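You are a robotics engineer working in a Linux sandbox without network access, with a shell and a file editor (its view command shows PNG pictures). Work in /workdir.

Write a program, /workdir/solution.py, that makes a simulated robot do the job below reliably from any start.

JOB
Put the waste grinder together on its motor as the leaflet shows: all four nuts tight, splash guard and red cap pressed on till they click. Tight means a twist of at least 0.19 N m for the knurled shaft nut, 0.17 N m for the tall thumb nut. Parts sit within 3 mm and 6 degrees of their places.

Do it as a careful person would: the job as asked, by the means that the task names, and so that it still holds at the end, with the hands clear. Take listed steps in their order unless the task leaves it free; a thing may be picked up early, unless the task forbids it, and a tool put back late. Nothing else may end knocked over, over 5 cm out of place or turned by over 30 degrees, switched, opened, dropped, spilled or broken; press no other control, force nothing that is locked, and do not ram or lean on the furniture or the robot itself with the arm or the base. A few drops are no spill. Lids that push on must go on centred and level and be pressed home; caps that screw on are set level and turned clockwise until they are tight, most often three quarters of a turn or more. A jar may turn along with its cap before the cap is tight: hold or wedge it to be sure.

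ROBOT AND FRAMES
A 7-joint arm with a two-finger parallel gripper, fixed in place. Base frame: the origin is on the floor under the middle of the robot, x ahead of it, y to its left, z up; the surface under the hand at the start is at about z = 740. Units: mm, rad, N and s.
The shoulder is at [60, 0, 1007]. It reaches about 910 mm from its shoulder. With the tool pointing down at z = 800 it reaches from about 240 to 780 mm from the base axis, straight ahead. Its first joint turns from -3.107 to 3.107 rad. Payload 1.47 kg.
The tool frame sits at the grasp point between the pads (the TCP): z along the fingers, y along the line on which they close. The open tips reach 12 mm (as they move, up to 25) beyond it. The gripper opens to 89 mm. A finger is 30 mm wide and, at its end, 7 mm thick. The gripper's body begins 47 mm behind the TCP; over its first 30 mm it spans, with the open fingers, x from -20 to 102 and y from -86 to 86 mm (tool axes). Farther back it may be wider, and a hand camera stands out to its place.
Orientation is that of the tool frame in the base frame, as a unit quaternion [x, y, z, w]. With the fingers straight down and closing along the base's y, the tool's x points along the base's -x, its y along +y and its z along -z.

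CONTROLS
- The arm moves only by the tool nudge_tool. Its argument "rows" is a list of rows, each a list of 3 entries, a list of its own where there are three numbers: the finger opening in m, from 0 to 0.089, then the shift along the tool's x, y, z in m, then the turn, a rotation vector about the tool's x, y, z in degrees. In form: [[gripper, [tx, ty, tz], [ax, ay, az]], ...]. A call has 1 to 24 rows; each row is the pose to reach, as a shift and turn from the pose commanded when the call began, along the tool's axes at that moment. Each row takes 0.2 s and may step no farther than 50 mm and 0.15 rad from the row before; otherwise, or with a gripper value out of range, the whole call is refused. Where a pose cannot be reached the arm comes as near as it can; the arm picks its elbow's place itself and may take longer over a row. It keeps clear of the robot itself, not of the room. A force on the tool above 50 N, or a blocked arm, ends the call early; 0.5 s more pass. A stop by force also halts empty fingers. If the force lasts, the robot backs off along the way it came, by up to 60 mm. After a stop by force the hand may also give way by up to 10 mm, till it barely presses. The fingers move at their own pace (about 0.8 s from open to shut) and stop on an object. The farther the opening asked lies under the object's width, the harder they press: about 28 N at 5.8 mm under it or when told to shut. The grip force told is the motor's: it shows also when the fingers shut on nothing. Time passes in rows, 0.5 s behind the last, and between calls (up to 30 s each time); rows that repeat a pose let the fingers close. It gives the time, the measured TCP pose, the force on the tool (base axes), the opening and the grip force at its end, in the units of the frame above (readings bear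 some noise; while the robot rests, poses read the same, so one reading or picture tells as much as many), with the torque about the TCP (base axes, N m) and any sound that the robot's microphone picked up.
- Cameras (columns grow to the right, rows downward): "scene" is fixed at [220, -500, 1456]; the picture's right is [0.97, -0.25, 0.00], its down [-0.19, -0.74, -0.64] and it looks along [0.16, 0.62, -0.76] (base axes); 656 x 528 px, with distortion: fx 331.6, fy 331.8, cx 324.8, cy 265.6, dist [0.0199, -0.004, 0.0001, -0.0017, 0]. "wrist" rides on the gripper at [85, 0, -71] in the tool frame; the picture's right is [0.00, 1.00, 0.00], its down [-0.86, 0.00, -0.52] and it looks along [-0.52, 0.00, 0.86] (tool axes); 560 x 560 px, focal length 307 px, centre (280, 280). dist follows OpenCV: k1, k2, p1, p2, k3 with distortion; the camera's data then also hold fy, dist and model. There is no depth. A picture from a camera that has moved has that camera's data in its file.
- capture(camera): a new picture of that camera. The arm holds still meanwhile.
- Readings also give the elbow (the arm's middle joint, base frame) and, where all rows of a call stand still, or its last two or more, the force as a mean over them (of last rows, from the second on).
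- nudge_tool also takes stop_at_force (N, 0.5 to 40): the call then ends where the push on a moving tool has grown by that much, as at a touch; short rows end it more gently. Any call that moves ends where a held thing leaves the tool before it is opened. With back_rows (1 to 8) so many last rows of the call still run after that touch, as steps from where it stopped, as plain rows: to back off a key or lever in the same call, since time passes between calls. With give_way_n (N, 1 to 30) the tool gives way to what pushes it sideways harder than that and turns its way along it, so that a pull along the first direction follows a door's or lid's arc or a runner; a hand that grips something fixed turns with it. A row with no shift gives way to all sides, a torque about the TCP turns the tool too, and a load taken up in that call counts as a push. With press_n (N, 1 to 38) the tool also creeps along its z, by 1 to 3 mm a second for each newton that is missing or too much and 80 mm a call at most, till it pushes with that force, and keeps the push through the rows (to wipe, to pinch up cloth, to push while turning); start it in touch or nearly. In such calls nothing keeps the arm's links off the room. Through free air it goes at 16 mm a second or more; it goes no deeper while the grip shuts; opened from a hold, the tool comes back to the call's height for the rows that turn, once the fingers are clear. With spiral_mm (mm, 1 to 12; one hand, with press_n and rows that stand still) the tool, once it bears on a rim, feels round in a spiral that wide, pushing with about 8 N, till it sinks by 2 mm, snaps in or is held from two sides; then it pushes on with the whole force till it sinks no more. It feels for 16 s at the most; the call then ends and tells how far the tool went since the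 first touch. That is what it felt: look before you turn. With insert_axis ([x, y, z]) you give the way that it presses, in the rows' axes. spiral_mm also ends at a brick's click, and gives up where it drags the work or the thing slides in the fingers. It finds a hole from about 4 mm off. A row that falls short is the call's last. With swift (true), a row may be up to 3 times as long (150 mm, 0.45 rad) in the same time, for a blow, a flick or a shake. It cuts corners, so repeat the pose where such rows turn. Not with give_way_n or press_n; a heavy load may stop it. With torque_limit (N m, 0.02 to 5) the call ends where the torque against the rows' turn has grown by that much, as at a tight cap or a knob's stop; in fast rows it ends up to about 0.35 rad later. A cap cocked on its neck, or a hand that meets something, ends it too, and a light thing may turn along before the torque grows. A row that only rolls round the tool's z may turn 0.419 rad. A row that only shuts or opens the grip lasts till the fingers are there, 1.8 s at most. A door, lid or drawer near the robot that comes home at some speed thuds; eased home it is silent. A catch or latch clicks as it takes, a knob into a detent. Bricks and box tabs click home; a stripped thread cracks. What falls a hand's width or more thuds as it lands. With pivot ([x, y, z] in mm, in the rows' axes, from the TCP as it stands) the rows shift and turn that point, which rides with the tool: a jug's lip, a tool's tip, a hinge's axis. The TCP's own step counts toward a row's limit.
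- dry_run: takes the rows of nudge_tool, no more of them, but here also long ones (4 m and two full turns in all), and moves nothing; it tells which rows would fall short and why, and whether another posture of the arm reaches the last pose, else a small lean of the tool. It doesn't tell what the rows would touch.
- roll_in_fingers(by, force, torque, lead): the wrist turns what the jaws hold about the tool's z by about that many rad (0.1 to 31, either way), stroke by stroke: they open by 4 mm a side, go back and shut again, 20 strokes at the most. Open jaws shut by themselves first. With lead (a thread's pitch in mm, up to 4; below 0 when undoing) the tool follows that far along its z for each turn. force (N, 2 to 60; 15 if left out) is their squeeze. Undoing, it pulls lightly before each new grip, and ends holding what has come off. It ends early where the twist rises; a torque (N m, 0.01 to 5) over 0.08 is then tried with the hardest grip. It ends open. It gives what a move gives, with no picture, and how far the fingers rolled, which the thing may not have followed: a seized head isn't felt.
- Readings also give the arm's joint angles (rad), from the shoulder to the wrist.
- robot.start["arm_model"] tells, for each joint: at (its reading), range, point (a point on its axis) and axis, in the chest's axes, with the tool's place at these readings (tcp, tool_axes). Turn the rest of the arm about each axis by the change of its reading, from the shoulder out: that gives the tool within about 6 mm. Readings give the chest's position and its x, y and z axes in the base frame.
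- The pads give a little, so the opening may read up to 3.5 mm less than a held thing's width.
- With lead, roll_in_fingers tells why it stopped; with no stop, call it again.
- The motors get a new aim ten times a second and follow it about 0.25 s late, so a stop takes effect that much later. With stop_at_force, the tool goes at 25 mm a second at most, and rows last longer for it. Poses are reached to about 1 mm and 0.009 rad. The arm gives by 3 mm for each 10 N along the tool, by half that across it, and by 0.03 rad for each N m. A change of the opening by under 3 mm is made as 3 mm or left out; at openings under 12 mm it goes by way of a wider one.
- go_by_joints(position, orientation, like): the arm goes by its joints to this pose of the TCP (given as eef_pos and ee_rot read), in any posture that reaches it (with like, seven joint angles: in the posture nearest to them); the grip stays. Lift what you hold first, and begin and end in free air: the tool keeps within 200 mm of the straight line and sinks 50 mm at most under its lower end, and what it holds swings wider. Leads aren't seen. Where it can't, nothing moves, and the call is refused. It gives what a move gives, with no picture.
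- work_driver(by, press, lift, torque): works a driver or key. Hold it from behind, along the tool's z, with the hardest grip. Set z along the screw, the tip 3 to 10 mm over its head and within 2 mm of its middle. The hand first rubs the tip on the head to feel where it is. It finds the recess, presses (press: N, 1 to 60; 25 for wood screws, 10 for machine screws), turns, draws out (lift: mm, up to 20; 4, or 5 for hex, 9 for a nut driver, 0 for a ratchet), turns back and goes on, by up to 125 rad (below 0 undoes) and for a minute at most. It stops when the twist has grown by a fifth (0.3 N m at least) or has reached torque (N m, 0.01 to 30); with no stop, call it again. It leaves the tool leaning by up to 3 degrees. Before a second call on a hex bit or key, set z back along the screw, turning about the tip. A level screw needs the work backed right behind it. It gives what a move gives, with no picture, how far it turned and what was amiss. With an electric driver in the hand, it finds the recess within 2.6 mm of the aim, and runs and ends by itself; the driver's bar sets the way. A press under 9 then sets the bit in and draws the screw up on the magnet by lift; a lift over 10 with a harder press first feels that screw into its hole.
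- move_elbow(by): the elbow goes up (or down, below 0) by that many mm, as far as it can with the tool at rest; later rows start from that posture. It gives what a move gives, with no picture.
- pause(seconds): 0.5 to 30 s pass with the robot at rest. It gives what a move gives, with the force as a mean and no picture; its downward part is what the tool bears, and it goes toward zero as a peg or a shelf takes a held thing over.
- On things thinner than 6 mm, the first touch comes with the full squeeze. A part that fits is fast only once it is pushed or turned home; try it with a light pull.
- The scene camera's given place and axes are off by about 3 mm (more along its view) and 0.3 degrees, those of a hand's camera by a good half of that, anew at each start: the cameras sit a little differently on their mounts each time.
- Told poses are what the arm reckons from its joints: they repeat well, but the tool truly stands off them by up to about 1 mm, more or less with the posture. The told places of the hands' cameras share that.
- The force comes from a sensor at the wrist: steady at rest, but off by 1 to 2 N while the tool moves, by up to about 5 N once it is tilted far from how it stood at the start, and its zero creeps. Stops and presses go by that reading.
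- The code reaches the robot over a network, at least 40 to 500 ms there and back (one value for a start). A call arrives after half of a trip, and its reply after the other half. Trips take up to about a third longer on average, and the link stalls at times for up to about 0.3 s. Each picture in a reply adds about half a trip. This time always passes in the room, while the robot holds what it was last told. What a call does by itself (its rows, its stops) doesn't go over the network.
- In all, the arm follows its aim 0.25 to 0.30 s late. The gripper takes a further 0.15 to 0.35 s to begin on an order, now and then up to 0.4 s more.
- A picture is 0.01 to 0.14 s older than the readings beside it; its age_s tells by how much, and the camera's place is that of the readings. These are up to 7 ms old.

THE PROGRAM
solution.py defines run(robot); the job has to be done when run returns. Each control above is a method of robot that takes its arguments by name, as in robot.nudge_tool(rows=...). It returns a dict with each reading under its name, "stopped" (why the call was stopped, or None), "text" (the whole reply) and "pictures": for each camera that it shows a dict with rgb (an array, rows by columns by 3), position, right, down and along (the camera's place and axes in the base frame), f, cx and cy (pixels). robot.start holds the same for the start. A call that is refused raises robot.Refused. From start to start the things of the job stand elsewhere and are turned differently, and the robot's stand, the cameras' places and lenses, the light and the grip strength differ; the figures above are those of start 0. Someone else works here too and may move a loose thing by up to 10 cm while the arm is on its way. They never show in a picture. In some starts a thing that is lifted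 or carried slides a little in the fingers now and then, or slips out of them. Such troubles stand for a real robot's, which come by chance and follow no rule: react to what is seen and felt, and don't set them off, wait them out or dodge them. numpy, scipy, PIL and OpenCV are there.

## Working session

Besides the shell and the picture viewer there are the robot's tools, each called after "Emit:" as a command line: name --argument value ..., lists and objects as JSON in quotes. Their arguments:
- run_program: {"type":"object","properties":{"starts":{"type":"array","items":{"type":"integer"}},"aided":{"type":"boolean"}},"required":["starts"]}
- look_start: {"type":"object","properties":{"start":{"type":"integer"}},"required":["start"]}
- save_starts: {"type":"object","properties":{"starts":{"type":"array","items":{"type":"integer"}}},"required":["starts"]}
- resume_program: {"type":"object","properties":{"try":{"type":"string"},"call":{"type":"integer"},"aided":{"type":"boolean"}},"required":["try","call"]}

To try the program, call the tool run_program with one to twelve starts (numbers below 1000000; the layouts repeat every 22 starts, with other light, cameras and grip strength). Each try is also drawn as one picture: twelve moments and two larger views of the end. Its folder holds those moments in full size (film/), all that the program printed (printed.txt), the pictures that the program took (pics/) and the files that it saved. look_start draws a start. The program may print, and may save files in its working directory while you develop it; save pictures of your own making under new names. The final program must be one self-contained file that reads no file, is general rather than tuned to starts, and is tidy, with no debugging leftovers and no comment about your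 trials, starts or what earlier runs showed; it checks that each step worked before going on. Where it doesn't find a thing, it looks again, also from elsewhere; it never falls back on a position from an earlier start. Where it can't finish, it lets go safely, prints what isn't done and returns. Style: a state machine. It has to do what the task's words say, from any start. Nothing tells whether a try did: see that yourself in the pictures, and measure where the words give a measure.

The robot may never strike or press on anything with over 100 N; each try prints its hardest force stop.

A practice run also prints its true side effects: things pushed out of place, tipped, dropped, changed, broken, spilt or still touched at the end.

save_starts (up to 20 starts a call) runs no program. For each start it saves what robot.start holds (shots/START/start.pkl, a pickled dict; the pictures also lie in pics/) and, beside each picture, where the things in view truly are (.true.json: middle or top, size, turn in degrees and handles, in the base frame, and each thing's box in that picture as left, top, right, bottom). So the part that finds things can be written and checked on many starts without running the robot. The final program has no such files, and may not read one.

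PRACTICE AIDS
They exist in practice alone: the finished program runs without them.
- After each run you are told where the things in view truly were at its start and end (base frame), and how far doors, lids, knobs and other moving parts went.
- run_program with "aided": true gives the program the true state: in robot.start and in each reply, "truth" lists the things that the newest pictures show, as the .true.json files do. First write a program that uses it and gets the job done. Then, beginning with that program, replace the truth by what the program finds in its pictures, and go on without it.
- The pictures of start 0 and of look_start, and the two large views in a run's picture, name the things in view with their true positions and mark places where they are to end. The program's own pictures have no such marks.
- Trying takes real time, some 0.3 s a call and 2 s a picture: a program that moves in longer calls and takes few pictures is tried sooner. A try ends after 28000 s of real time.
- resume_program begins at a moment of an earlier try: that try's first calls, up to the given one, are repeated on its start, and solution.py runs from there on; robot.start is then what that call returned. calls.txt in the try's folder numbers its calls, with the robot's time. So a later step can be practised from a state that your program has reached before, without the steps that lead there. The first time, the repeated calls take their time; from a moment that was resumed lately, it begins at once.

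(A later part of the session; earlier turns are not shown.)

Emit:
run_program --starts '[0,1,2,3,4,5,6,7,8,9,10]' --aided true

```text
start 0: the program ran to its end; ended at 33 s after 21 calls; force stops 0; side effects: none; picture: runs/010_start0/film.png
truly, at the start (base frame, mm): shaft seal middle [294.0, 265.0, 744.0], turned -108.0 degrees; shaft spacer middle [276.0, -207.0, 745.0], turned -5.0 degrees; spinning plate middle [449.0, -269.0, 748.0], turned 83.0 degrees; swivel lug middle [370.0, 162.0, 746.0], turned 48.0 degrees; swivel lug middle [423.0, -143.0, 746.0], turned -17.0 degrees; grind ring middle [672.0, -250.0, 760.0], turned 107.0 degrees; grinder hopper middle [560.0, 254.0, 781.0], turned -87.0 degrees; knurled shaft nut middle [632.0, -73.0, 748.0], turned 90.0 degrees; tall thumb nut middle [276.0, 98.0, 750.0], turned -141.0 degrees; tall thumb nut middle [332.0, -300.0, 751.0], turned -174.0 degrees; tall thumb nut middle [363.0, 53.0, 751.0], turned 147.0 degrees; splash guard middle [395.0, 275.0, 748.0], turned 111.0 degrees; inlet cap middle [349.0, -70.0, 749.0], turned 41.0 degrees; grinder motor middle [507.0, 50.0, 814.0], turned -90.0 degrees; nut holder middle [328.0, -175.0, 751.0], turned -90.0 degrees
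truly, at the end (base frame, mm): shaft seal middle [294.0, 265.0, 744.0], turned -108.0 degrees; shaft spacer middle [276.0, -207.0, 745.0], turned -5.0 degrees; spinning plate middle [449.0, -269.0, 748.0], turned 83.0 degrees; swivel lug middle [370.0, 162.0, 746.0], turned 48.0 degrees; swivel lug middle [423.0, -143.0, 746.0], turned -17.0 degrees; grind ring middle [672.0, -250.0, 760.0], turned 107.0 degrees; grinder hopper middle [560.0, 254.0, 781.0], turned -87.0 degrees; knurled shaft nut middle [632.0, -73.0, 748.0], turned 90.0 degrees; tall thumb nut middle [276.0, 98.0, 750.0], turned -141.0 degrees; tall thumb nut middle [332.0, -300.0, 751.0], turned -174.0 degrees; tall thumb nut middle [363.0, 53.0, 751.0], turned 147.0 degrees; splash guard middle [395.0, 275.0, 748.0], turned 111.0 degrees; inlet cap middle [349.0, -70.0, 749.0], turned 41.0 degrees; grinder motor middle [507.0, 50.0, 814.0], turned -90.0 degrees; leaflet middle [776.0, 97.0, 873.0], turned -88.0 degrees; nut holder middle [328.0, -175.0, 751.0], turned -90.0 degrees
[-0.12 -0.64 -0.    2.05  0.    1.73  0.  ] None
True None [ 0.3 -0.6  0.9] [0.004 0.011 0.006] [ 0.12 -0.01 -0.12  0.01 -0.16 -0.01  0.12]
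True None [-0.3 -0.5  0.4] [ 0.005 -0.005  0.002] [-0.14 -0.    0.13 -0.01  0.18  0.01 -0.13]
True None [ 0.9  0.3 -0.3] [ 0.     0.005 -0.   ] [-0.12 -0.    0.11 -0.    0.08 -0.   -0.07]
True None [ 0.2  0.  -1.3] [-0.004  0.004 -0.003] [ 0.1  -0.01 -0.09  0.   -0.08 -0.    0.06]
True None [0.2 0.3 0. ] [ 0.004  0.004 -0.   ] [ 0.23  0.   -0.23 -0.01 -0.02  0.01  0.02]
True None [-0.2  0.4  0.3] [0.006 0.    0.001] [ 0.13 -0.   -0.13  0.   -0.01  0.    0.  ]
   settle [ 0.076  0.21  -1.    -0.004 -0.004 -0.003]
   settle [-0.428 -0.653  0.8   -0.     0.006  0.005]
   settle [ 0.409 -0.053 -0.3    0.002  0.006 -0.001]
True None [ 0.4 -0.6 -0.4] [-0.002  0.003  0.002] [ 0.03  0.   -0.03 -0.   -0.    0.    0.  ]

start 1: the program ran to its end; ended at 32 s after 21 calls; force stops 0; side effects: none; picture: runs/010_start1/film.png
truly, at the start (base frame, mm): shaft seal middle [365.0, 312.0, 744.0], turned 147.0 degrees; shaft spacer middle [545.0, 661.0, 745.0], turned 12.0 degrees; spinning plate middle [569.0, 373.0, 748.0], turned -151.0 degrees; swivel lug middle [388.0, 267.0, 746.0], turned -81.0 degrees; swivel lug middle [317.0, 369.0, 746.0], turned 93.0 degrees; grind ring middle [761.0, 413.0, 760.0], turned 30.0 degrees; grinder hopper middle [316.0, 685.0, 781.0], turned 44.0 degrees; knurled shaft nut middle [399.0, 397.0, 748.0], turned -91.0 degrees; tall thumb nut middle [644.0, 243.0, 750.0], turned -62.0 degrees; tall thumb nut middle [302.0, 442.0, 751.0], turned 21.0 degrees; tall thumb nut middle [729.0, 278.0, 751.0], turned -30.0 degrees; splash guard middle [160.0, 596.0, 748.0], turned 48.0 degrees; inlet cap middle [319.0, 495.0, 749.0], turned 128.0 degrees
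truly, at the end (base frame, mm): shaft seal middle [365.0, 312.0, 744.0], turned 147.0 degrees; shaft spacer middle [545.0, 661.0, 745.0], turned 12.0 degrees; spinning plate middle [569.0, 373.0, 748.0], turned -151.0 degrees; swivel lug middle [388.0, 267.0, 746.0], turned -81.0 degrees; swivel lug middle [317.0, 369.0, 746.0], turned 93.0 degrees; grind ring middle [761.0, 413.0, 760.0], turned 30.0 degrees; grinder hopper middle [316.0, 685.0, 781.0], turned 44.0 degrees; knurled shaft nut middle [399.0, 397.0, 748.0], turned -91.0 degrees; tall thumb nut middle [644.0, 243.0, 750.0], turned -62.0 degrees; tall thumb nut middle [302.0, 442.0, 751.0], turned 21.0 degrees; tall thumb nut middle [729.0, 278.0, 751.0], turned -30.0 degrees; splash guard middle [160.0, 596.0, 748.0], turned 48.0 degrees; inlet cap middle [319.0, 495.0, 749.0], turned 128.0 degrees; grinder motor middle [465.0, 536.0, 814.0], turned -45.0 degrees; nut holder middle [497.0, 250.0, 751.0], turned -45.0 degrees; resin cartridge middle [805.0, 288.0, 795.0], turned -45.0 degrees
[ 1.04 -0.64  0.02  2.05  0.02  1.73 -0.02] None
no motor
True None [ 1.2 -0.4  0.6] [ 0.006  0.005 -0.001] [ 0.14 -0.   -0.14 -0.   -0.07 -0.01  0.05]
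True None [-0.3 -0.   1. ] [-0.009 -0.003 -0.004] [-0.12  0.    0.12 -0.    0.08  0.   -0.05]
True None [0.2 0.3 0.4] [0.007 0.002 0.   ] [-0.11  0.    0.12  0.   -0.05 -0.    0.03]
True None [-1.   0.5 -0.9] [-0.002  0.001  0.004] [ 0.03 -0.   -0.04  0.    0.02  0.   -0.01]
True None [-0.3  0.2 -0.7] [-0.002 -0.002 -0.   ] [-0.22  0.03  0.36 -0.   -0.24  0.02  0.12]
True None [-0.7 -0.5  0.7] [ 0.003 -0.003  0.004] [-0.02  0.    0.03 -0.   -0.02  0.    0.01]
   settle [ 0.256  0.563 -0.5   -0.003  0.001 -0.007]
   settle [-0.455  0.147  1.    -0.003  0.001  0.001]
   settle [ 0.887  0.062 -0.8    0.003 -0.003  0.001]
True None [-0.4  0.8  0.9] [-0.002  0.001  0.002] [ 0.22  0.03 -0.35 -0.    0.23  0.02 -0.11]

start 2: the program ran to its end; ended at 38 s after 21 calls; force stops 0; side effects: none; picture: runs/010_start2/film.png
truly, at the start (base frame, mm): shaft seal middle [329.0, 266.0, 744.0], turned 47.0 degrees; shaft spacer middle [378.0, 236.0, 745.0], turned -125.0 degrees; spinning plate middle [581.0, 199.0, 748.0], turned 150.0 degrees; swivel lug middle [348.0, 202.0, 746.0], turned -77.0 degrees; swivel lug middle [411.0, 279.0, 746.0], turned 13.0 degrees; grind ring middle [709.0, 285.0, 760.0], turned -128.0 degrees; grinder hopper middle [306.0, 611.0, 781.0], turned 66.0 degrees; knurled shaft nut middle [585.0, 432.0, 748.0], turned -32.0 degrees; tall thumb nut middle [295.0, 352.0, 750.0], turned 171.0 degrees; tall thumb nut middle [529.0, 306.0, 750.0], turned 137.0 degrees; tall thumb nut middle [540.0, 69.0, 750.0], turned -136.0 degrees; splash guard middle [163.0, 462.0, 748.0], turned -77.0 degrees; inlet cap middle [246.0, 406.0, 749.0], turned 34.0 degrees; grinder motor middle [430.0, 430.0, 814.0], turned -45.0 degrees
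truly, at the end (base frame, mm): shaft seal middle [329.0, 266.0, 744.0], turned 47.0 degrees; spinning plate middle [581.0, 199.0, 748.0], turned 150.0 degrees; swivel lug middle [348.0, 202.0, 746.0], turned -77.0 degrees; swivel lug middle [411.0, 279.0, 746.0], turned 13.0 degrees; grind ring middle [709.0, 285.0, 760.0], turned -128.0 degrees; grinder hopper middle [306.0, 611.0, 781.0], turned 66.0 degrees; knurled shaft nut middle [585.0, 432.0, 748.0], turned -32.0 degrees; tall thumb nut middle [295.0, 352.0, 750.0], turned 171.0 degrees; tall thumb nut middle [529.0, 306.0, 750.0], turned 137.0 degrees; splash guard middle [163.0, 462.0, 748.0], turned -77.0 degrees; inlet cap middle [246.0, 406.0, 749.0], turned 34.0 degrees; grinder motor middle [430.0, 430.0, 814.0], turned -45.0 degrees; leaflet middle [656.0, 643.0, 873.0], turned -41.0 degrees; resin cartridge middle [769.0, 182.0, 795.0], turned -45.0 degrees
[ 1.57 -0.64 -0.02  2.05 -0.01  1.73  0.02] None
True None [ 0.   1.4 -2. ] [-0.006  0.007  0.003] [ 0.18 -0.02 -0.17  0.   -0.22  0.01  0.17]
True None [-0.1 -0.8  0.1] [-0.003  0.001 -0.004] [-0.02 -0.    0.03  0.    0.02 -0.   -0.02]
True None [0.2 1.4 0.6] [ 0.007 -0.005  0.003] [ 0.01  0.   -0.01 -0.01  0.02  0.01 -0.02]
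True None [-0.5  0.  -0.8] [-0.003 -0.001  0.003] [ 0.22 -0.   -0.22  0.   -0.01  0.    0.01]
True None [0.1 0.5 0.6] [-0.006 -0.003 -0.003] [-0.   -0.    0.    0.01  0.   -0.01 -0.  ]
True None [-0.4  0.5  0.2] [ 0.004 -0.009  0.006] [ 0.22  0.01 -0.25 -0.01  0.09  0.01 -0.05]
   settle [ 0.281 -0.829 -0.3   -0.003  0.003 -0.005]
   settle [ 0.563  0.114  0.    -0.003  0.003  0.004]
   settle [-0.229  0.266 -0.1    0.005  0.003 -0.005]
True None [-0.4  0.7  0. ] [-0.003 -0.     0.002] [ 0.44  0.04 -0.51 -0.    0.18  0.01 -0.12]

start 3: the program ran to its end; ended at 39 s after 21 calls; force stops 0; side effects: none; picture: runs/010_start3/film.png
truly, at the start (base frame, mm): shaft seal middle [310.0, 183.0, 744.0], turned -11.0 degrees; shaft spacer middle [321.0, 279.0, 745.0], turned 95.0 degrees; spinning plate middle [444.0, -57.0, 748.0], turned -91.0 degrees; swivel lug middle [290.0, 379.0, 746.0], turned -95.0 degrees; swivel lug middle [369.0, 199.0, 746.0], turned 8.0 degrees; grind ring middle [608.0, -79.0, 760.0], turned -113.0 degrees; grinder hopper middle [577.0, 396.0, 781.0], turned -78.0 degrees; knurled shaft nut middle [621.0, 33.0, 748.0], turned -59.0 degrees; tall thumb nut middle [328.0, 67.0, 750.0], turned -168.0 degrees; tall thumb nut middle [342.0, -206.0, 750.0], turned 168.0 degrees; tall thumb nut middle [260.0, -202.0, 750.0], turned -99.0 degrees; splash guard middle [379.0, 403.0, 748.0], turned 39.0 degrees; inlet cap middle [363.0, 18.0, 749.0], turned 8.0 degrees; grinder motor middle [507.0, 150.0, 814.0], turned -90.0 degrees
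truly, at the end (base frame, mm): shaft seal middle [310.0, 183.0, 744.0], turned -11.0 degrees; shaft spacer middle [321.0, 279.0, 745.0], turned 95.0 degrees; spinning plate middle [444.0, -57.0, 748.0], turned -91.0 degrees; swivel lug middle [290.0, 379.0, 746.0], turned -95.0 degrees; swivel lug middle [369.0, 199.0, 746.0], turned 8.0 degrees; grind ring middle [608.0, -79.0, 760.0], turned -113.0 degrees; grinder hopper middle [577.0, 396.0, 781.0], turned -78.0 degrees; knurled shaft nut middle [621.0, 33.0, 748.0], turned -59.0 degrees; tall thumb nut middle [328.0, 67.0, 750.0], turned -168.0 degrees; tall thumb nut middle [342.0, -206.0, 750.0], turned 168.0 degrees; tall thumb nut middle [260.0, -202.0, 750.0], turned -99.0 degrees; splash guard middle [379.0, 403.0, 748.0], turned 39.0 degrees; inlet cap middle [363.0, 18.0, 749.0], turned 8.0 degrees; grinder motor middle [507.0, 150.0, 814.0], turned -90.0 degrees; leaflet middle [800.0, 225.0, 873.0], turned -93.0 degrees; nut holder middle [328.0, -75.0, 751.0], turned -90.0 degrees
[ 0.24 -0.64  0.    2.05  0.    1.73 -0.  ] None
True None [1.  1.  0.2] [ 0.002  0.007 -0.004] [ 0.12 -0.   -0.11 -0.   -0.15 -0.    0.11]
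True None [ 0.7 -1.1 -0. ] [-0.002 -0.007  0.005] [-0.14  0.    0.13 -0.01  0.17  0.02 -0.12]
True None [0.6 0.4 0.6] [ 0.004 -0.001 -0.004] [-0.1   0.    0.09 -0.    0.05  0.   -0.04]
True None [-0.8  0.4 -0.2] [0.006 0.006 0.004] [ 0.11 -0.01 -0.11  0.01 -0.09 -0.    0.06]
True None [-0.3  0.4  1.3] [ 0.006 -0.002  0.003] [ 0.22  0.01 -0.22 -0.   -0.01  0.    0.01]
True None [-0.5 -0.6  0. ] [ 0. -0.  0.] [ 0.17 -0.   -0.17  0.   -0.   -0.    0.  ]
   settle [ 0.272  1.047  0.     0.     0.    -0.002]
   settle [-0.374 -0.447  0.     0.     0.    -0.002]
   settle [-0.345 -0.226  0.     0.     0.    -0.002]
True None [ 0.  -0.5 -0.1] [0.002 0.001 0.01 ] [ 0.13  0.   -0.12 -0.   -0.    0.    0.01]

start 4: the program ran to its end; ended at 33 s after 21 calls; force stops 0; side effects: none; picture: runs/010_start4/film.png
truly, at the start (base frame, mm): shaft seal middle [286.0, 419.0, 744.0], turned -50.0 degrees; shaft spacer middle [338.0, 148.0, 745.0], turned -109.0 degrees; spinning plate middle [470.0, 66.0, 748.0], turned 0.0 degrees; swivel lug middle [372.0, 210.0, 746.0], turned -81.0 degrees; swivel lug middle [377.0, 389.0, 746.0], turned 74.0 degrees; grind ring middle [608.0, -37.0, 760.0], turned -105.0 degrees; grinder hopper middle [596.0, 462.0, 781.0], turned 5.0 degrees; knurled shaft nut middle [267.0, 51.0, 748.0], turned 97.0 degrees; tall thumb nut middle [350.0, 289.0, 750.0], turned 28.0 degrees; tall thumb nut middle [374.0, 216.0, 760.0], turned 87.0 degrees; tall thumb nut middle [481.0, -65.0, 751.0], turned -39.0 degrees; splash guard middle [398.0, 486.0, 748.0], turned -62.0 degrees; inlet cap middle [632.0, 192.0, 749.0], turned -29.0 degrees
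truly, at the end (base frame, mm): shaft seal middle [286.0, 419.0, 744.0], turned -50.0 degrees; shaft spacer middle [338.0, 148.0, 745.0], turned -109.0 degrees; spinning plate middle [470.0, 66.0, 748.0], turned 0.0 degrees; swivel lug middle [372.0, 210.0, 746.0], turned -81.0 degrees; swivel lug middle [377.0, 389.0, 746.0], turned 74.0 degrees; grind ring middle [608.0, -37.0, 760.0], turned -105.0 degrees; grinder hopper middle [596.0, 462.0, 781.0], turned 5.0 degrees; knurled shaft nut middle [267.0, 51.0, 748.0], turned 97.0 degrees; tall thumb nut middle [350.0, 289.0, 750.0], turned 28.0 degrees; tall thumb nut middle [374.0, 216.0, 760.0], turned 87.0 degrees; tall thumb nut middle [481.0, -65.0, 751.0], turned -39.0 degrees; splash guard middle [398.0, 486.0, 748.0], turned -62.0 degrees; inlet cap middle [632.0, 192.0, 749.0], turned -29.0 degrees; grinder motor middle [507.0, 250.0, 814.0], turned -90.0 degrees; nut holder middle [328.0, 25.0, 751.0], turned -90.0 degrees; leaflet middle [824.0, 285.0, 873.0], turned -93.0 degrees
[ 1.04 -0.64  0.02  2.05  0.02  1.73 -0.02] None
True None [0.8 0.4 0. ] [0.003 0.005 0.   ] [ 0.15 -0.01 -0.14 -0.   -0.19  0.    0.14]
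True None [ 0.  -0.7  0.6] [-0.001 -0.004 -0.001] [-0.06  0.    0.06 -0.    0.06  0.   -0.04]
True None [ 0.1  1.4 -0.5] [0.002 0.002 0.001] [ 0.03 -0.   -0.04  0.    0.01 -0.   -0.01]
True None [-1.1 -0.4  0. ] [ 0.     0.003 -0.002] [ 0.24 -0.02 -0.23  0.   -0.2   0.    0.15]
True None [-0.2  0.9 -0.6] [0.001 0.002 0.   ] [ 0.28  0.01 -0.29 -0.01  0.04  0.01 -0.03]
True None [0.  0.4 0.7] [ 0.001 -0.004  0.   ] [ 0.46  0.02 -0.48 -0.    0.08  0.01 -0.05]
   settle [-0.15   0.26   0.1   -0.002  0.001 -0.002]
   settle [-0.064  0.31  -0.2   -0.003  0.003  0.   ]
   settle [ 0.933 -0.616 -0.4    0.001 -0.004  0.   ]
True None [0.6 0.9 0.4] [ 0.003 -0.006  0.001] [ 0.53  0.01 -0.55  0.01  0.08 -0.01 -0.06]

start 5: the program ran to its end; ended at 33 s after 21 calls; force stops 0; side effects: none; picture: runs/010_start5/film.png
truly, at the start (base frame, mm): shaft seal middle [445.0, 341.0, 744.0], turned -130.0 degrees; shaft spacer middle [265.0, 416.0, 745.0], turned -35.0 degrees; spinning plate middle [675.0, 315.0, 748.0], turned -32.0 degrees; swivel lug middle [629.0, 210.0, 746.0], turned 15.0 degrees; swivel lug middle [354.0, 420.0, 746.0], turned -108.0 degrees; grind ring middle [853.0, 337.0, 760.0], turned -50.0 degrees; grinder hopper middle [421.0, 646.0, 781.0], turned -41.0 degrees; knurled shaft nut middle [782.0, 234.0, 748.0], turned -100.0 degrees; tall thumb nut middle [423.0, 248.0, 750.0], turned -83.0 degrees; tall thumb nut middle [509.0, 297.0, 750.0], turned -122.0 degrees; tall thumb nut middle [624.0, 99.0, 750.0], turned 163.0 degrees; splash guard middle [292.0, 514.0, 748.0], turned 159.0 degrees; inlet cap middle [389.0, 450.0, 749.0], turned 141.0 degrees
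truly, at the end (base frame, mm): shaft seal middle [445.0, 341.0, 744.0], turned -130.0 degrees; shaft spacer middle [265.0, 416.0, 745.0], turned -35.0 degrees; spinning plate middle [675.0, 315.0, 748.0], turned -32.0 degrees; swivel lug middle [629.0, 210.0, 746.0], turned 15.0 degrees; swivel lug middle [354.0, 420.0, 746.0], turned -108.0 degrees; grind ring middle [853.0, 337.0, 760.0], turned -50.0 degrees; grinder hopper middle [421.0, 646.0, 781.0], turned -41.0 degrees; knurled shaft nut middle [782.0, 234.0, 748.0], turned -100.0 degrees; tall thumb nut middle [423.0, 248.0, 750.0], turned -83.0 degrees; tall thumb nut middle [509.0, 297.0, 750.0], turned -122.0 degrees; tall thumb nut middle [624.0, 99.0, 750.0], turned 163.0 degrees; splash guard middle [292.0, 514.0, 748.0], turned 159.0 degrees; inlet cap middle [389.0, 450.0, 749.0], turned 141.0 degrees; grinder motor middle [536.0, 465.0, 814.0], turned -45.0 degrees; leaflet middle [713.0, 679.0, 873.0], turned -40.0 degrees; nut holder middle [568.0, 179.0, 751.0], turned -45.0 degrees
[ 0.96 -0.64  0.02  2.05  0.01  1.73 -0.02] None
no motor
True None [ 0.4 -0.2  0.8] [ 0.01   0.007 -0.002] [ 0.14 -0.   -0.14  0.   -0.06 -0.01  0.04]
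True None [1.2 0.1 1.5] [-0.005 -0.005  0.004] [-0.12  0.01  0.11 -0.01  0.08  0.01 -0.05]
True None [0.3 0.4 1.1] [ 0.     0.002 -0.003] [-0.1   0.01  0.12 -0.   -0.06 -0.    0.03]
True None [-0.5  0.1 -0.2] [-0.001 -0.001  0.004] [ 0.03  0.   -0.04  0.    0.02  0.   -0.01]
True None [ 0.1 -0.6 -0.4] [-0.002  0.002 -0.006] [-0.22  0.02  0.36 -0.   -0.23  0.02  0.11]
True None [ 0.2 -0.2 -0.3] [-0.001 -0.003  0.003] [-0.01  0.    0.02 -0.01 -0.02  0.01  0.01]
   settle [ 0.106 -0.284 -0.2   -0.001 -0.003  0.003]
   settle [-0.317 -0.138  0.3    0.003  0.003 -0.005]
   settle [-0.039 -0.565  0.1   -0.001 -0.003  0.004]
True None [-0.1  0.1  0.1] [0.004 0.002 0.002] [ 0.22  0.02 -0.35  0.    0.23  0.01 -0.11]

start 6: the program ran to its end; ended at 34 s after 21 calls; force stops 0; side effects: none; picture: runs/010_start6/film.png
truly, at the start (base frame, mm): shaft seal middle [559.0, -84.0, 744.0], turned -76.0 degrees; shaft spacer middle [755.0, 69.0, 745.0], turned -79.0 degrees; spinning plate middle [529.0, -201.0, 748.0], turned 72.0 degrees; swivel lug middle [410.0, 4.0, 746.0], turned -16.0 degrees; swivel lug middle [425.0, -277.0, 746.0], turned 151.0 degrees; grind ring middle [709.0, -227.0, 760.0], turned -18.0 degrees; grinder hopper middle [664.0, 261.0, 781.0], turned -86.0 degrees; knurled shaft nut middle [395.0, 63.0, 748.0], turned 68.0 degrees; tall thumb nut middle [495.0, 32.0, 750.0], turned 154.0 degrees; tall thumb nut middle [461.0, 163.0, 751.0], turned 144.0 degrees; tall thumb nut middle [382.0, -181.0, 750.0], turned -58.0 degrees; splash guard middle [478.0, 308.0, 748.0], turned 75.0 degrees; inlet cap middle [412.0, 143.0, 749.0], turned -6.0 degrees; grinder motor middle [607.0, 50.0, 814.0], turned -90.0 degrees
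truly, at the end (base frame, mm): shaft seal middle [559.0, -84.0, 744.0], turned -76.0 degrees; shaft spacer middle [755.0, 69.0, 745.0], turned -79.0 degrees; spinning plate middle [529.0, -201.0, 748.0], turned 72.0 degrees; swivel lug middle [410.0, 4.0, 746.0], turned -16.0 degrees; swivel lug middle [425.0, -277.0, 746.0], turned 151.0 degrees; grind ring middle [709.0, -227.0, 760.0], turned -18.0 degrees; grinder hopper middle [664.0, 261.0, 781.0], turned -86.0 degrees; knurled shaft nut middle [395.0, 63.0, 748.0], turned 68.0 degrees; tall thumb nut middle [495.0, 32.0, 750.0], turned 154.0 degrees; tall thumb nut middle [461.0, 163.0, 751.0], turned 144.0 degrees; tall thumb nut middle [382.0, -181.0, 750.0], turned -58.0 degrees; splash guard middle [478.0, 308.0, 748.0], turned 75.0 degrees; inlet cap middle [412.0, 143.0, 749.0], turned -6.0 degrees; grinder motor middle [607.0, 50.0, 814.0], turned -90.0 degrees; leaflet middle [915.0, 7.0, 873.0], turned -87.0 degrees; nut holder middle [429.0, -175.0, 751.0], turned -90.0 degrees
[ 0.66 -0.64  0.01  2.05  0.01  1.73 -0.  ] None
True None [-0.5  0.4  0.4] [ 0.001 -0.002 -0.003] [ 0.24 -0.02 -0.22 -0.01 -0.29  0.03  0.22]
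True None [ 1.2 -0.1  0.3] [-0.005  0.001  0.007] [ 0.02  0.   -0.02 -0.   -0.04 -0.    0.04]
True None [ 1.1 -0.4 -0.6] [ 0.002  0.002 -0.008] [ 0.11  0.   -0.1  -0.   -0.    0.   -0.01]
True None [-2.2  0.4  0.5] [0.003 0.004 0.001] [ 0.33 -0.01 -0.33  0.01 -0.04 -0.01  0.03]
True None [-0.1  1.  -0.1] [ 0.004 -0.     0.003] [ 0.16  0.01 -0.17 -0.01  0.04  0.01 -0.02]
True None [-0.3  0.5  0.4] [ 0.002 -0.004  0.002] [ 0.31  0.02 -0.34 -0.    0.09  0.01 -0.07]
   settle [ 0.507 -0.053 -0.9    0.002 -0.004 -0.   ]
   settle [-0.958 -0.492  0.    -0.006  0.004 -0.   ]
   settle [ 0.398  0.037  0.5    0.008  0.002 -0.   ]
True None [ 0.  -0.4 -0.2] [ 0.001  0.006 -0.001] [ 0.55  0.05 -0.61 -0.01  0.17  0.01 -0.12]

start 7: the program ran to its end; ended at 33 s after 21 calls; force stops 0; side effects: none; picture: runs/010_start7/film.png
truly, at the start (base frame, mm): shaft seal middle [379.0, 483.0, 744.0], turned 13.0 degrees; shaft spacer middle [263.0, 548.0, 745.0], turned 106.0 degrees; spinning plate middle [474.0, 40.0, 748.0], turned -178.0 degrees; swivel lug middle [378.0, 72.0, 746.0], turned 66.0 degrees; swivel lug middle [505.0, 137.0, 746.0], turned -35.0 degrees; grind ring middle [611.0, 159.0, 760.0], turned 179.0 degrees; grinder hopper middle [552.0, 587.0, 781.0], turned -26.0 degrees; knurled shaft nut middle [325.0, 274.0, 748.0], turned 147.0 degrees; tall thumb nut middle [330.0, 22.0, 750.0], turned 114.0 degrees; tall thumb nut middle [357.0, 376.0, 750.0], turned -114.0 degrees; tall thumb nut middle [385.0, 135.0, 751.0], turned -153.0 degrees; splash guard middle [354.0, 592.0, 748.0], turned -179.0 degrees; inlet cap middle [616.0, 318.0, 749.0], turned 128.0 degrees; grinder motor middle [507.0, 350.0, 814.0], turned -90.0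 degrees; nut holder middle [328.0, 125.0, 751.0], turned -90.0 degrees
truly, at the end (base frame, mm): shaft seal middle [379.0, 483.0, 744.0], turned 13.0 degrees; shaft spacer middle [263.0, 548.0, 745.0], turned 106.0 degrees; spinning plate middle [474.0, 40.0, 748.0], turned -178.0 degrees; swivel lug middle [378.0, 72.0, 746.0], turned 66.0 degrees; swivel lug middle [505.0, 137.0, 746.0], turned -35.0 degrees; grind ring middle [611.0, 159.0, 760.0], turned 179.0 degrees; grinder hopper middle [552.0, 587.0, 781.0], turned -26.0 degrees; knurled shaft nut middle [325.0, 274.0, 748.0], turned 147.0 degrees; tall thumb nut middle [330.0, 22.0, 750.0], turned 114.0 degrees; tall thumb nut middle [357.0, 376.0, 750.0], turned -114.0 degrees; tall thumb nut middle [385.0, 135.0, 751.0], turned -153.0 degrees; splash guard middle [354.0, 592.0, 748.0], turned -179.0 degrees; inlet cap middle [616.0, 318.0, 749.0], turned 128.0 degrees; grinder motor middle [507.0, 350.0, 814.0], turned -90.0 degrees; nut holder middle [328.0, 125.0, 751.0], turned -90.0 degrees; leaflet middle [822.0, 326.0, 873.0], turned -86.0 degrees
[ 0.61 -0.64  0.02  2.05  0.01  1.73 -0.01] None
True None [ 0.1 -1.   0.4] [-0.006  0.007  0.001] [-0.01 -0.    0.02  0.01  0.01 -0.01 -0.  ]
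True None [ 0.9 -0.  -1.1] [ 0.003 -0.    -0.   ] [-0.26 -0.01  0.26 -0.    0.13  0.01 -0.09]
True None [-0.9  0.6  0.7] [0.005 0.001 0.002] [-0.15  0.    0.16  0.01 -0.05 -0.01  0.03]
True None [-0.2 -0.6 -1. ] [-0.002 -0.001 -0.005] [ 0.07 -0.   -0.07 -0.   -0.05  0.    0.03]
True None [-0.2  0.5 -0.4] [-0.    -0.002  0.007] [-0.04  0.    0.05 -0.   -0.02  0.    0.02]
True None [0.1 0.6 0.4] [ 0.003 -0.001 -0.003] [ 0.18  0.01 -0.21 -0.    0.08  0.   -0.06]
   settle [ 0.067 -0.718  0.4    0.003 -0.001 -0.005]
   settle [-0.033  0.359 -0.8   -0.004  0.001  0.001]
   settle [-0.311 -0.252  0.4    0.004 -0.001  0.003]
True None [ 0.   0.  -0.6] [ 0.006 -0.002 -0.002] [ 0.41  0.03 -0.47  0.    0.16  0.   -0.11]

start 8: the program ran to its end; ended at 35 s after 21 calls; force stops 0; side effects: none; picture: runs/010_start8/film.png
truly, at the start (base frame, mm): shaft seal middle [291.0, 169.0, 744.0], turned 142.0 degrees; shaft spacer middle [463.0, 238.0, 745.0], turned -89.0 degrees; spinning plate middle [462.0, -285.0, 748.0], turned 7.0 degrees; swivel lug middle [452.0, 170.0, 746.0], turned -25.0 degrees; swivel lug middle [359.0, -97.0, 746.0], turned -51.0 degrees; grind ring middle [600.0, -196.0, 760.0], turned 178.0 degrees; grinder hopper middle [585.0, 232.0, 781.0], turned 1.0 degrees; knurled shaft nut middle [397.0, 75.0, 748.0], turned -100.0 degrees; tall thumb nut middle [300.0, -7.0, 750.0], turned 143.0 degrees; tall thumb nut middle [342.0, -325.0, 750.0], turned 151.0 degrees; tall thumb nut middle [479.0, -176.0, 750.0], turned -177.0 degrees; splash guard middle [350.0, 272.0, 748.0], turned 179.0 degrees; inlet cap middle [327.0, 109.0, 749.0], turned -99.0 degrees; grinder motor middle [507.0, 0.0, 814.0], turned -90.0 degrees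; nut holder middle [328.0, -225.0, 751.0], turned -90.0 degrees
truly, at the end (base frame, mm): shaft seal middle [291.0, 169.0, 744.0], turned 142.0 degrees; shaft spacer middle [463.0, 238.0, 745.0], turned -89.0 degrees; spinning plate middle [462.0, -285.0, 748.0], turned 7.0 degrees; swivel lug middle [452.0, 170.0, 746.0], turned -25.0 degrees; swivel lug middle [359.0, -97.0, 746.0], turned -51.0 degrees; grind ring middle [600.0, -196.0, 760.0], turned 178.0 degrees; grinder hopper middle [585.0, 232.0, 781.0], turned 1.0 degrees; knurled shaft nut middle [397.0, 75.0, 748.0], turned -100.0 degrees; tall thumb nut middle [300.0, -7.0, 750.0], turned 143.0 degrees; tall thumb nut middle [342.0, -325.0, 750.0], turned 151.0 degrees; tall thumb nut middle [479.0, -176.0, 750.0], turned -177.0 degrees; splash guard middle [350.0, 272.0, 748.0], turned 179.0 degrees; inlet cap middle [327.0, 109.0, 749.0], turned -99.0 degrees; grinder motor middle [507.0, 0.0, 814.0], turned -90.0 degrees; nut holder middle [328.0, -225.0, 751.0], turned -90.0 degrees; leaflet middle [803.0, -121.0, 873.0], turned -86.0 degrees
[-0.07 -0.64 -0.    2.05 -0.    1.73  0.  ] None
True None [ 0.9 -1.4  1.3] [ 0.001 -0.001 -0.001] [ 0.18 -0.   -0.16 -0.01 -0.22  0.01  0.17]
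True None [-1.3 -0.6 -1.4] [ 0.001  0.004 -0.001] [-0.09 -0.01  0.08  0.    0.12  0.   -0.09]
True None [0.7 0.6 1. ] [-0.005 -0.003 -0.005] [-0.07  0.01  0.06 -0.01  0.04  0.   -0.03]
True None [-1.1  0.2  0. ] [ 0.009 -0.002 -0.002] [ 0.16 -0.01 -0.16  0.   -0.09  0.    0.06]
True None [-0.1  1.6  0.5] [-0.003 -0.005  0.01 ] [ 0.29 -0.   -0.28  0.   -0.04 -0.01  0.04]
True None [-0.4  0.5  0.5] [ 0.    -0.006 -0.004] [ 0.17  0.   -0.17 -0.   -0.02  0.01  0.01]
   settle [ 0.     0.5   -1.     0.004 -0.     0.004]
   settle [ 0.6   -0.9    0.4   -0.006  0.    -0.006]
   settle [ 0.     0.4    0.4    0.006 -0.     0.004]
True None [ 0.4 -0.1 -0.4] [ 0.004  0.    -0.001] [ 0.06 -0.   -0.06  0.   -0.01 -0.    0.01]

start 9: the program ran to its end; ended at 32 s after 21 calls; force stops 0; side effects: none; picture: runs/010_start9/film.png
truly, at the start (base frame, mm): shaft seal middle [332.0, 345.0, 744.0], turned -143.0 degrees; shaft spacer middle [460.0, 638.0, 745.0], turned 80.0 degrees; spinning plate middle [494.0, 303.0, 748.0], turned -48.0 degrees; swivel lug middle [134.0, 443.0, 746.0], turned 27.0 degrees; swivel lug middle [257.0, 340.0, 746.0], turned -16.0 degrees; grind ring middle [664.0, 367.0, 760.0], turned -35.0 degrees; grinder hopper middle [256.0, 703.0, 781.0], turned -42.0 degrees; knurled shaft nut middle [481.0, 579.0, 748.0], turned -107.0 degrees; tall thumb nut middle [170.0, 389.0, 750.0], turned 152.0 degrees; tall thumb nut middle [542.0, 195.0, 750.0], turned 178.0 degrees; tall thumb nut middle [587.0, 459.0, 750.0], turned -166.0 degrees; splash guard middle [142.0, 586.0, 748.0], turned -68.0 degrees; inlet cap middle [230.0, 459.0, 749.0], turned -43.0 degrees
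truly, at the end (base frame, mm): shaft seal middle [332.0, 345.0, 744.0], turned -143.0 degrees; shaft spacer middle [460.0, 638.0, 745.0], turned 80.0 degrees; spinning plate middle [494.0, 303.0, 748.0], turned -48.0 degrees; swivel lug middle [134.0, 443.0, 746.0], turned 27.0 degrees; swivel lug middle [257.0, 340.0, 746.0], turned -16.0 degrees; grind ring middle [664.0, 367.0, 760.0], turned -35.0 degrees; grinder hopper middle [256.0, 703.0, 781.0], turned -42.0 degrees; knurled shaft nut middle [481.0, 579.0, 748.0], turned -107.0 degrees; tall thumb nut middle [170.0, 389.0, 750.0], turned 152.0 degrees; tall thumb nut middle [542.0, 195.0, 750.0], turned 178.0 degrees; tall thumb nut middle [587.0, 459.0, 750.0], turned -166.0 degrees; splash guard middle [142.0, 586.0, 748.0], turned -68.0 degrees; inlet cap middle [230.0, 459.0, 749.0], turned -43.0 degrees; grinder motor middle [359.0, 500.0, 814.0], turned -45.0 degrees; leaflet middle [635.0, 669.0, 873.0], turned -46.0 degrees; resin cartridge middle [699.0, 253.0, 795.0], turned -45.0 degrees
[ 1.61 -0.64  0.04  2.05  0.02  1.73 -0.03] None
no motor
True None [-0.2  0.8  0.3] [ 0.002 -0.002  0.003] [ 0.28 -0.01 -0.27 -0.   -0.15  0.01  0.11]
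True None [ 0.3 -0.4  0.2] [-0.003  0.005  0.001] [ 0.04 -0.   -0.04  0.   -0.04 -0.01  0.03]
True None [-0.5 -0.7  1.6] [-0.002 -0.002 -0.006] [ 0.05  0.   -0.06 -0.    0.03  0.   -0.02]
True None [-0.6  0.4  0.4] [ 0.001 -0.003  0.005] [ 0.17  0.01 -0.2  -0.    0.12  0.01 -0.07]
True None [-0.2 -1.2 -0.5] [-0.002 -0.002 -0.004] [-0.14  0.    0.22  0.01 -0.14 -0.    0.06]
True None [-0.2 -0.8  0.8] [0.002 0.001 0.001] [ 0.09  0.   -0.14  0.    0.09 -0.   -0.04]
   settle [ 0.529 -0.43  -0.5    0.002  0.001  0.001]
   settle [ 0.328  0.633  1.    -0.007 -0.005  0.001]
   settle [-0.394 -0.773 -0.7    0.002  0.001 -0.   ]
True None [0.6 0.3 0. ] [-0.    -0.    -0.004] [ 0.3   0.05 -0.5  -0.    0.33  0.03 -0.17]

start 10: the program ran to its end; ended at 35 s after 21 calls; force stops 0; side effects: none; picture: runs/010_start10/film.png
truly, at the start (base frame, mm): shaft seal middle [168.0, 366.0, 744.0], turned -18.0 degrees; shaft spacer middle [270.0, 349.0, 745.0], turned -36.0 degrees; spinning plate middle [524.0, 175.0, 748.0], turned -31.0 degrees; swivel lug middle [275.0, 288.0, 746.0], turned -113.0 degrees; swivel lug middle [276.0, 435.0, 746.0], turned 128.0 degrees; grind ring middle [607.0, 290.0, 760.0], turned 133.0 degrees; grinder hopper middle [333.0, 560.0, 781.0], turned -49.0 degrees; knurled shaft nut middle [409.0, 210.0, 748.0], turned 96.0 degrees; tall thumb nut middle [599.0, 53.0, 750.0], turned -120.0 degrees; tall thumb nut middle [367.0, 124.0, 750.0], turned -76.0 degrees; tall thumb nut middle [350.0, 227.0, 751.0], turned 151.0 degrees; splash guard middle [81.0, 439.0, 748.0], turned 18.0 degrees; inlet cap middle [538.0, 429.0, 749.0], turned 61.0 degrees; nut holder middle [462.0, 73.0, 751.0], turned -45.0 degrees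; housing seal middle [607.0, -65.0, 743.0], turned -45.0 degrees; housing seal middle [668.0, -127.0, 743.0], turned -45.0 degrees
truly, at the end (base frame, mm): shaft seal middle [168.0, 366.0, 744.0], turned -18.0 degrees; shaft spacer middle [270.0, 349.0, 745.0], turned -36.0 degrees; spinning plate middle [524.0, 175.0, 748.0], turned -31.0 degrees; swivel lug middle [275.0, 288.0, 746.0], turned -113.0 degrees; swivel lug middle [276.0, 435.0, 746.0], turned 128.0 degrees; grind ring middle [607.0, 290.0, 760.0], turned 133.0 degrees; grinder hopper middle [333.0, 560.0, 781.0], turned -49.0 degrees; knurled shaft nut middle [409.0, 210.0, 748.0], turned 96.0 degrees; tall thumb nut middle [599.0, 53.0, 750.0], turned -120.0 degrees; tall thumb nut middle [367.0, 124.0, 750.0], turned -76.0 degrees; tall thumb nut middle [350.0, 227.0, 751.0], turned 151.0 degrees; splash guard middle [81.0, 439.0, 748.0], turned 18.0 degrees; inlet cap middle [538.0, 429.0, 749.0], turned 61.0 degrees; grinder motor middle [430.0, 359.0, 814.0], turned -45.0 degrees; leaflet middle [724.0, 501.0, 873.0], turned -46.0 degrees; nut holder middle [462.0, 73.0, 751.0], turned -45.0 degrees
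[-0.2  -0.64 -0.    2.05 -0.    1.73  0.  ] None
no motor
True None [1.1 0.4 0.4] [-0.002 -0.001 -0.001] [-0.2  -0.    0.2  -0.01  0.11  0.   -0.08]
True None [-0.2 -0.  -0.4] [-0.007  0.005 -0.003] [-0.42 -0.04  0.41 -0.01  0.33  0.02 -0.24]
True None [0.2 0.7 1.1] [ 0.005 -0.003  0.006] [-0.42  0.04  0.48 -0.01 -0.25  0.02  0.16]
True None [ 0.4  0.2 -0.2] [ 0.002  0.001 -0.002] [-0.26  0.01  0.3  -0.   -0.17  0.01  0.1 ]
True None [ 1.  -0.2  0.9] [ 0.002 -0.002 -0.002] [-0.39  0.09  0.67 -0.01 -0.46  0.06  0.22]
True None [ 0.7  0.4 -1. ] [ 0.002 -0.004  0.006] [-0.19  0.03  0.3  -0.02 -0.2   0.02  0.1 ]
   settle [ 0.036 -0.212 -0.1   -0.001  0.008 -0.005]
   settle [ 0.034 -0.354  0.5    0.002 -0.004  0.003]
   settle [ 0.474  1.056 -0.2    0.002 -0.004  0.003]
True None [-0.2  1.  -0.4] [ 0.004  0.002 -0.004] [ 0.04 -0.01 -0.06  0.01  0.03 -0.01 -0.02]
```

```bash
cd /workdir; ls runs; cat runs/*_start5/printed.txt runs/*_start6/printed.txt
```

```text
002_start1
004_start0
005_start0
008_start0
009_start8
010_start0
010_start1
010_start10
010_start2
010_start3
010_start4
010_start5
010_start6
010_start7
010_start8
010_start9
[ 0.96 -0.64  0.02  2.05  0.01  1.73 -0.02] None
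no motor
True None [ 0.4 -0.2  0.8] [ 0.01   0.007 -0.002] [ 0.14 -0.   -0.14  0.   -0.06 -0.01  0.04]
True None [1.2 0.1 1.5] [-0.005 -0.005  0.004] [-0.12  0.01  0.11 -0.01  0.08  0.01 -0.05]
True None [0.3 0.4 1.1] [ 0.     0.002 -0.003] [-0.1   0.01  0.12 -0.   -0.06 -0.    0.03]
True None [-0.5  0.1 -0.2] [-0.001 -0.001  0.004] [ 0.03  0.   -0.04  0.    0.02  0.   -0.01]
True None [ 0.1 -0.6 -0.4] [-0.002  0.002 -0.006] [-0.22  0.02  0.36 -0.   -0.23  0.02  0.11]
True None [ 0.2 -0.2 -0.3] [-0.001 -0.003  0.003] [-0.01  0.    0.02 -0.01 -0.02  0.01  0.01]
   settle [ 0.106 -0.284 -0.2   -0.001 -0.003  0.003]
   settle [-0.317 -0.138  0.3    0.003  0.003 -0.005]
   settle [-0.039 -0.565  0.1   -0.001 -0.003  0.004]
True None [-0.1  0.1  0.1] [0.004 0.002 0.002] [ 0.22  0.02 -0.35  0.    0.23  0.01 -0.11]
[ 0.66 -0.64  0.01  2.05  0.01  1.73 -0.  ] None
True None [-0.5  0.4  0.4] [ 0.001 -0.002 -0.003] [ 0.24 -0.02 -0.22 -0.01 -0.29  0.03  0.22]
True None [ 1.2 -0.1  0.3] [-0.005  0.001  0.007] [ 0.02  0.   -0.02 -0.   -0.04 -0.    0.04]
True None [ 1.1 -0.4 -0.6] [ 0.002  0.002 -0.008] [ 0.11  0.   -0.1  -0.   -0.    0.   -0.01]
True None [-2.2  0.4  0.5] [0.003 0.004 0.001] [ 0.33 -0.01 -0.33  0.01 -0.04 -0.01  0.03]
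True None [-0.1  1.  -0.1] [ 0.004 -0.     0.003] [ 0.16  0.01 -0.17 -0.01  0.04  0.01 -0.02]
True None [-0.3  0.5  0.4] [ 0.002 -0.004  0.002] [ 0.31  0.02 -0.34 -0.    0.09  0.01 -0.07]
   settle [ 0.507 -0.053 -0.9    0.002 -0.004 -0.   ]
   settle [-0.958 -0.492  0.    -0.006  0.004 -0.   ]
   settle [ 0.398  0.037  0.5    0.008  0.002 -0.   ]
True None [ 0.  -0.4 -0.2] [ 0.001  0.006 -0.001] [ 0.55  0.05 -0.61 -0.01  0.17  0.01 -0.12]
```

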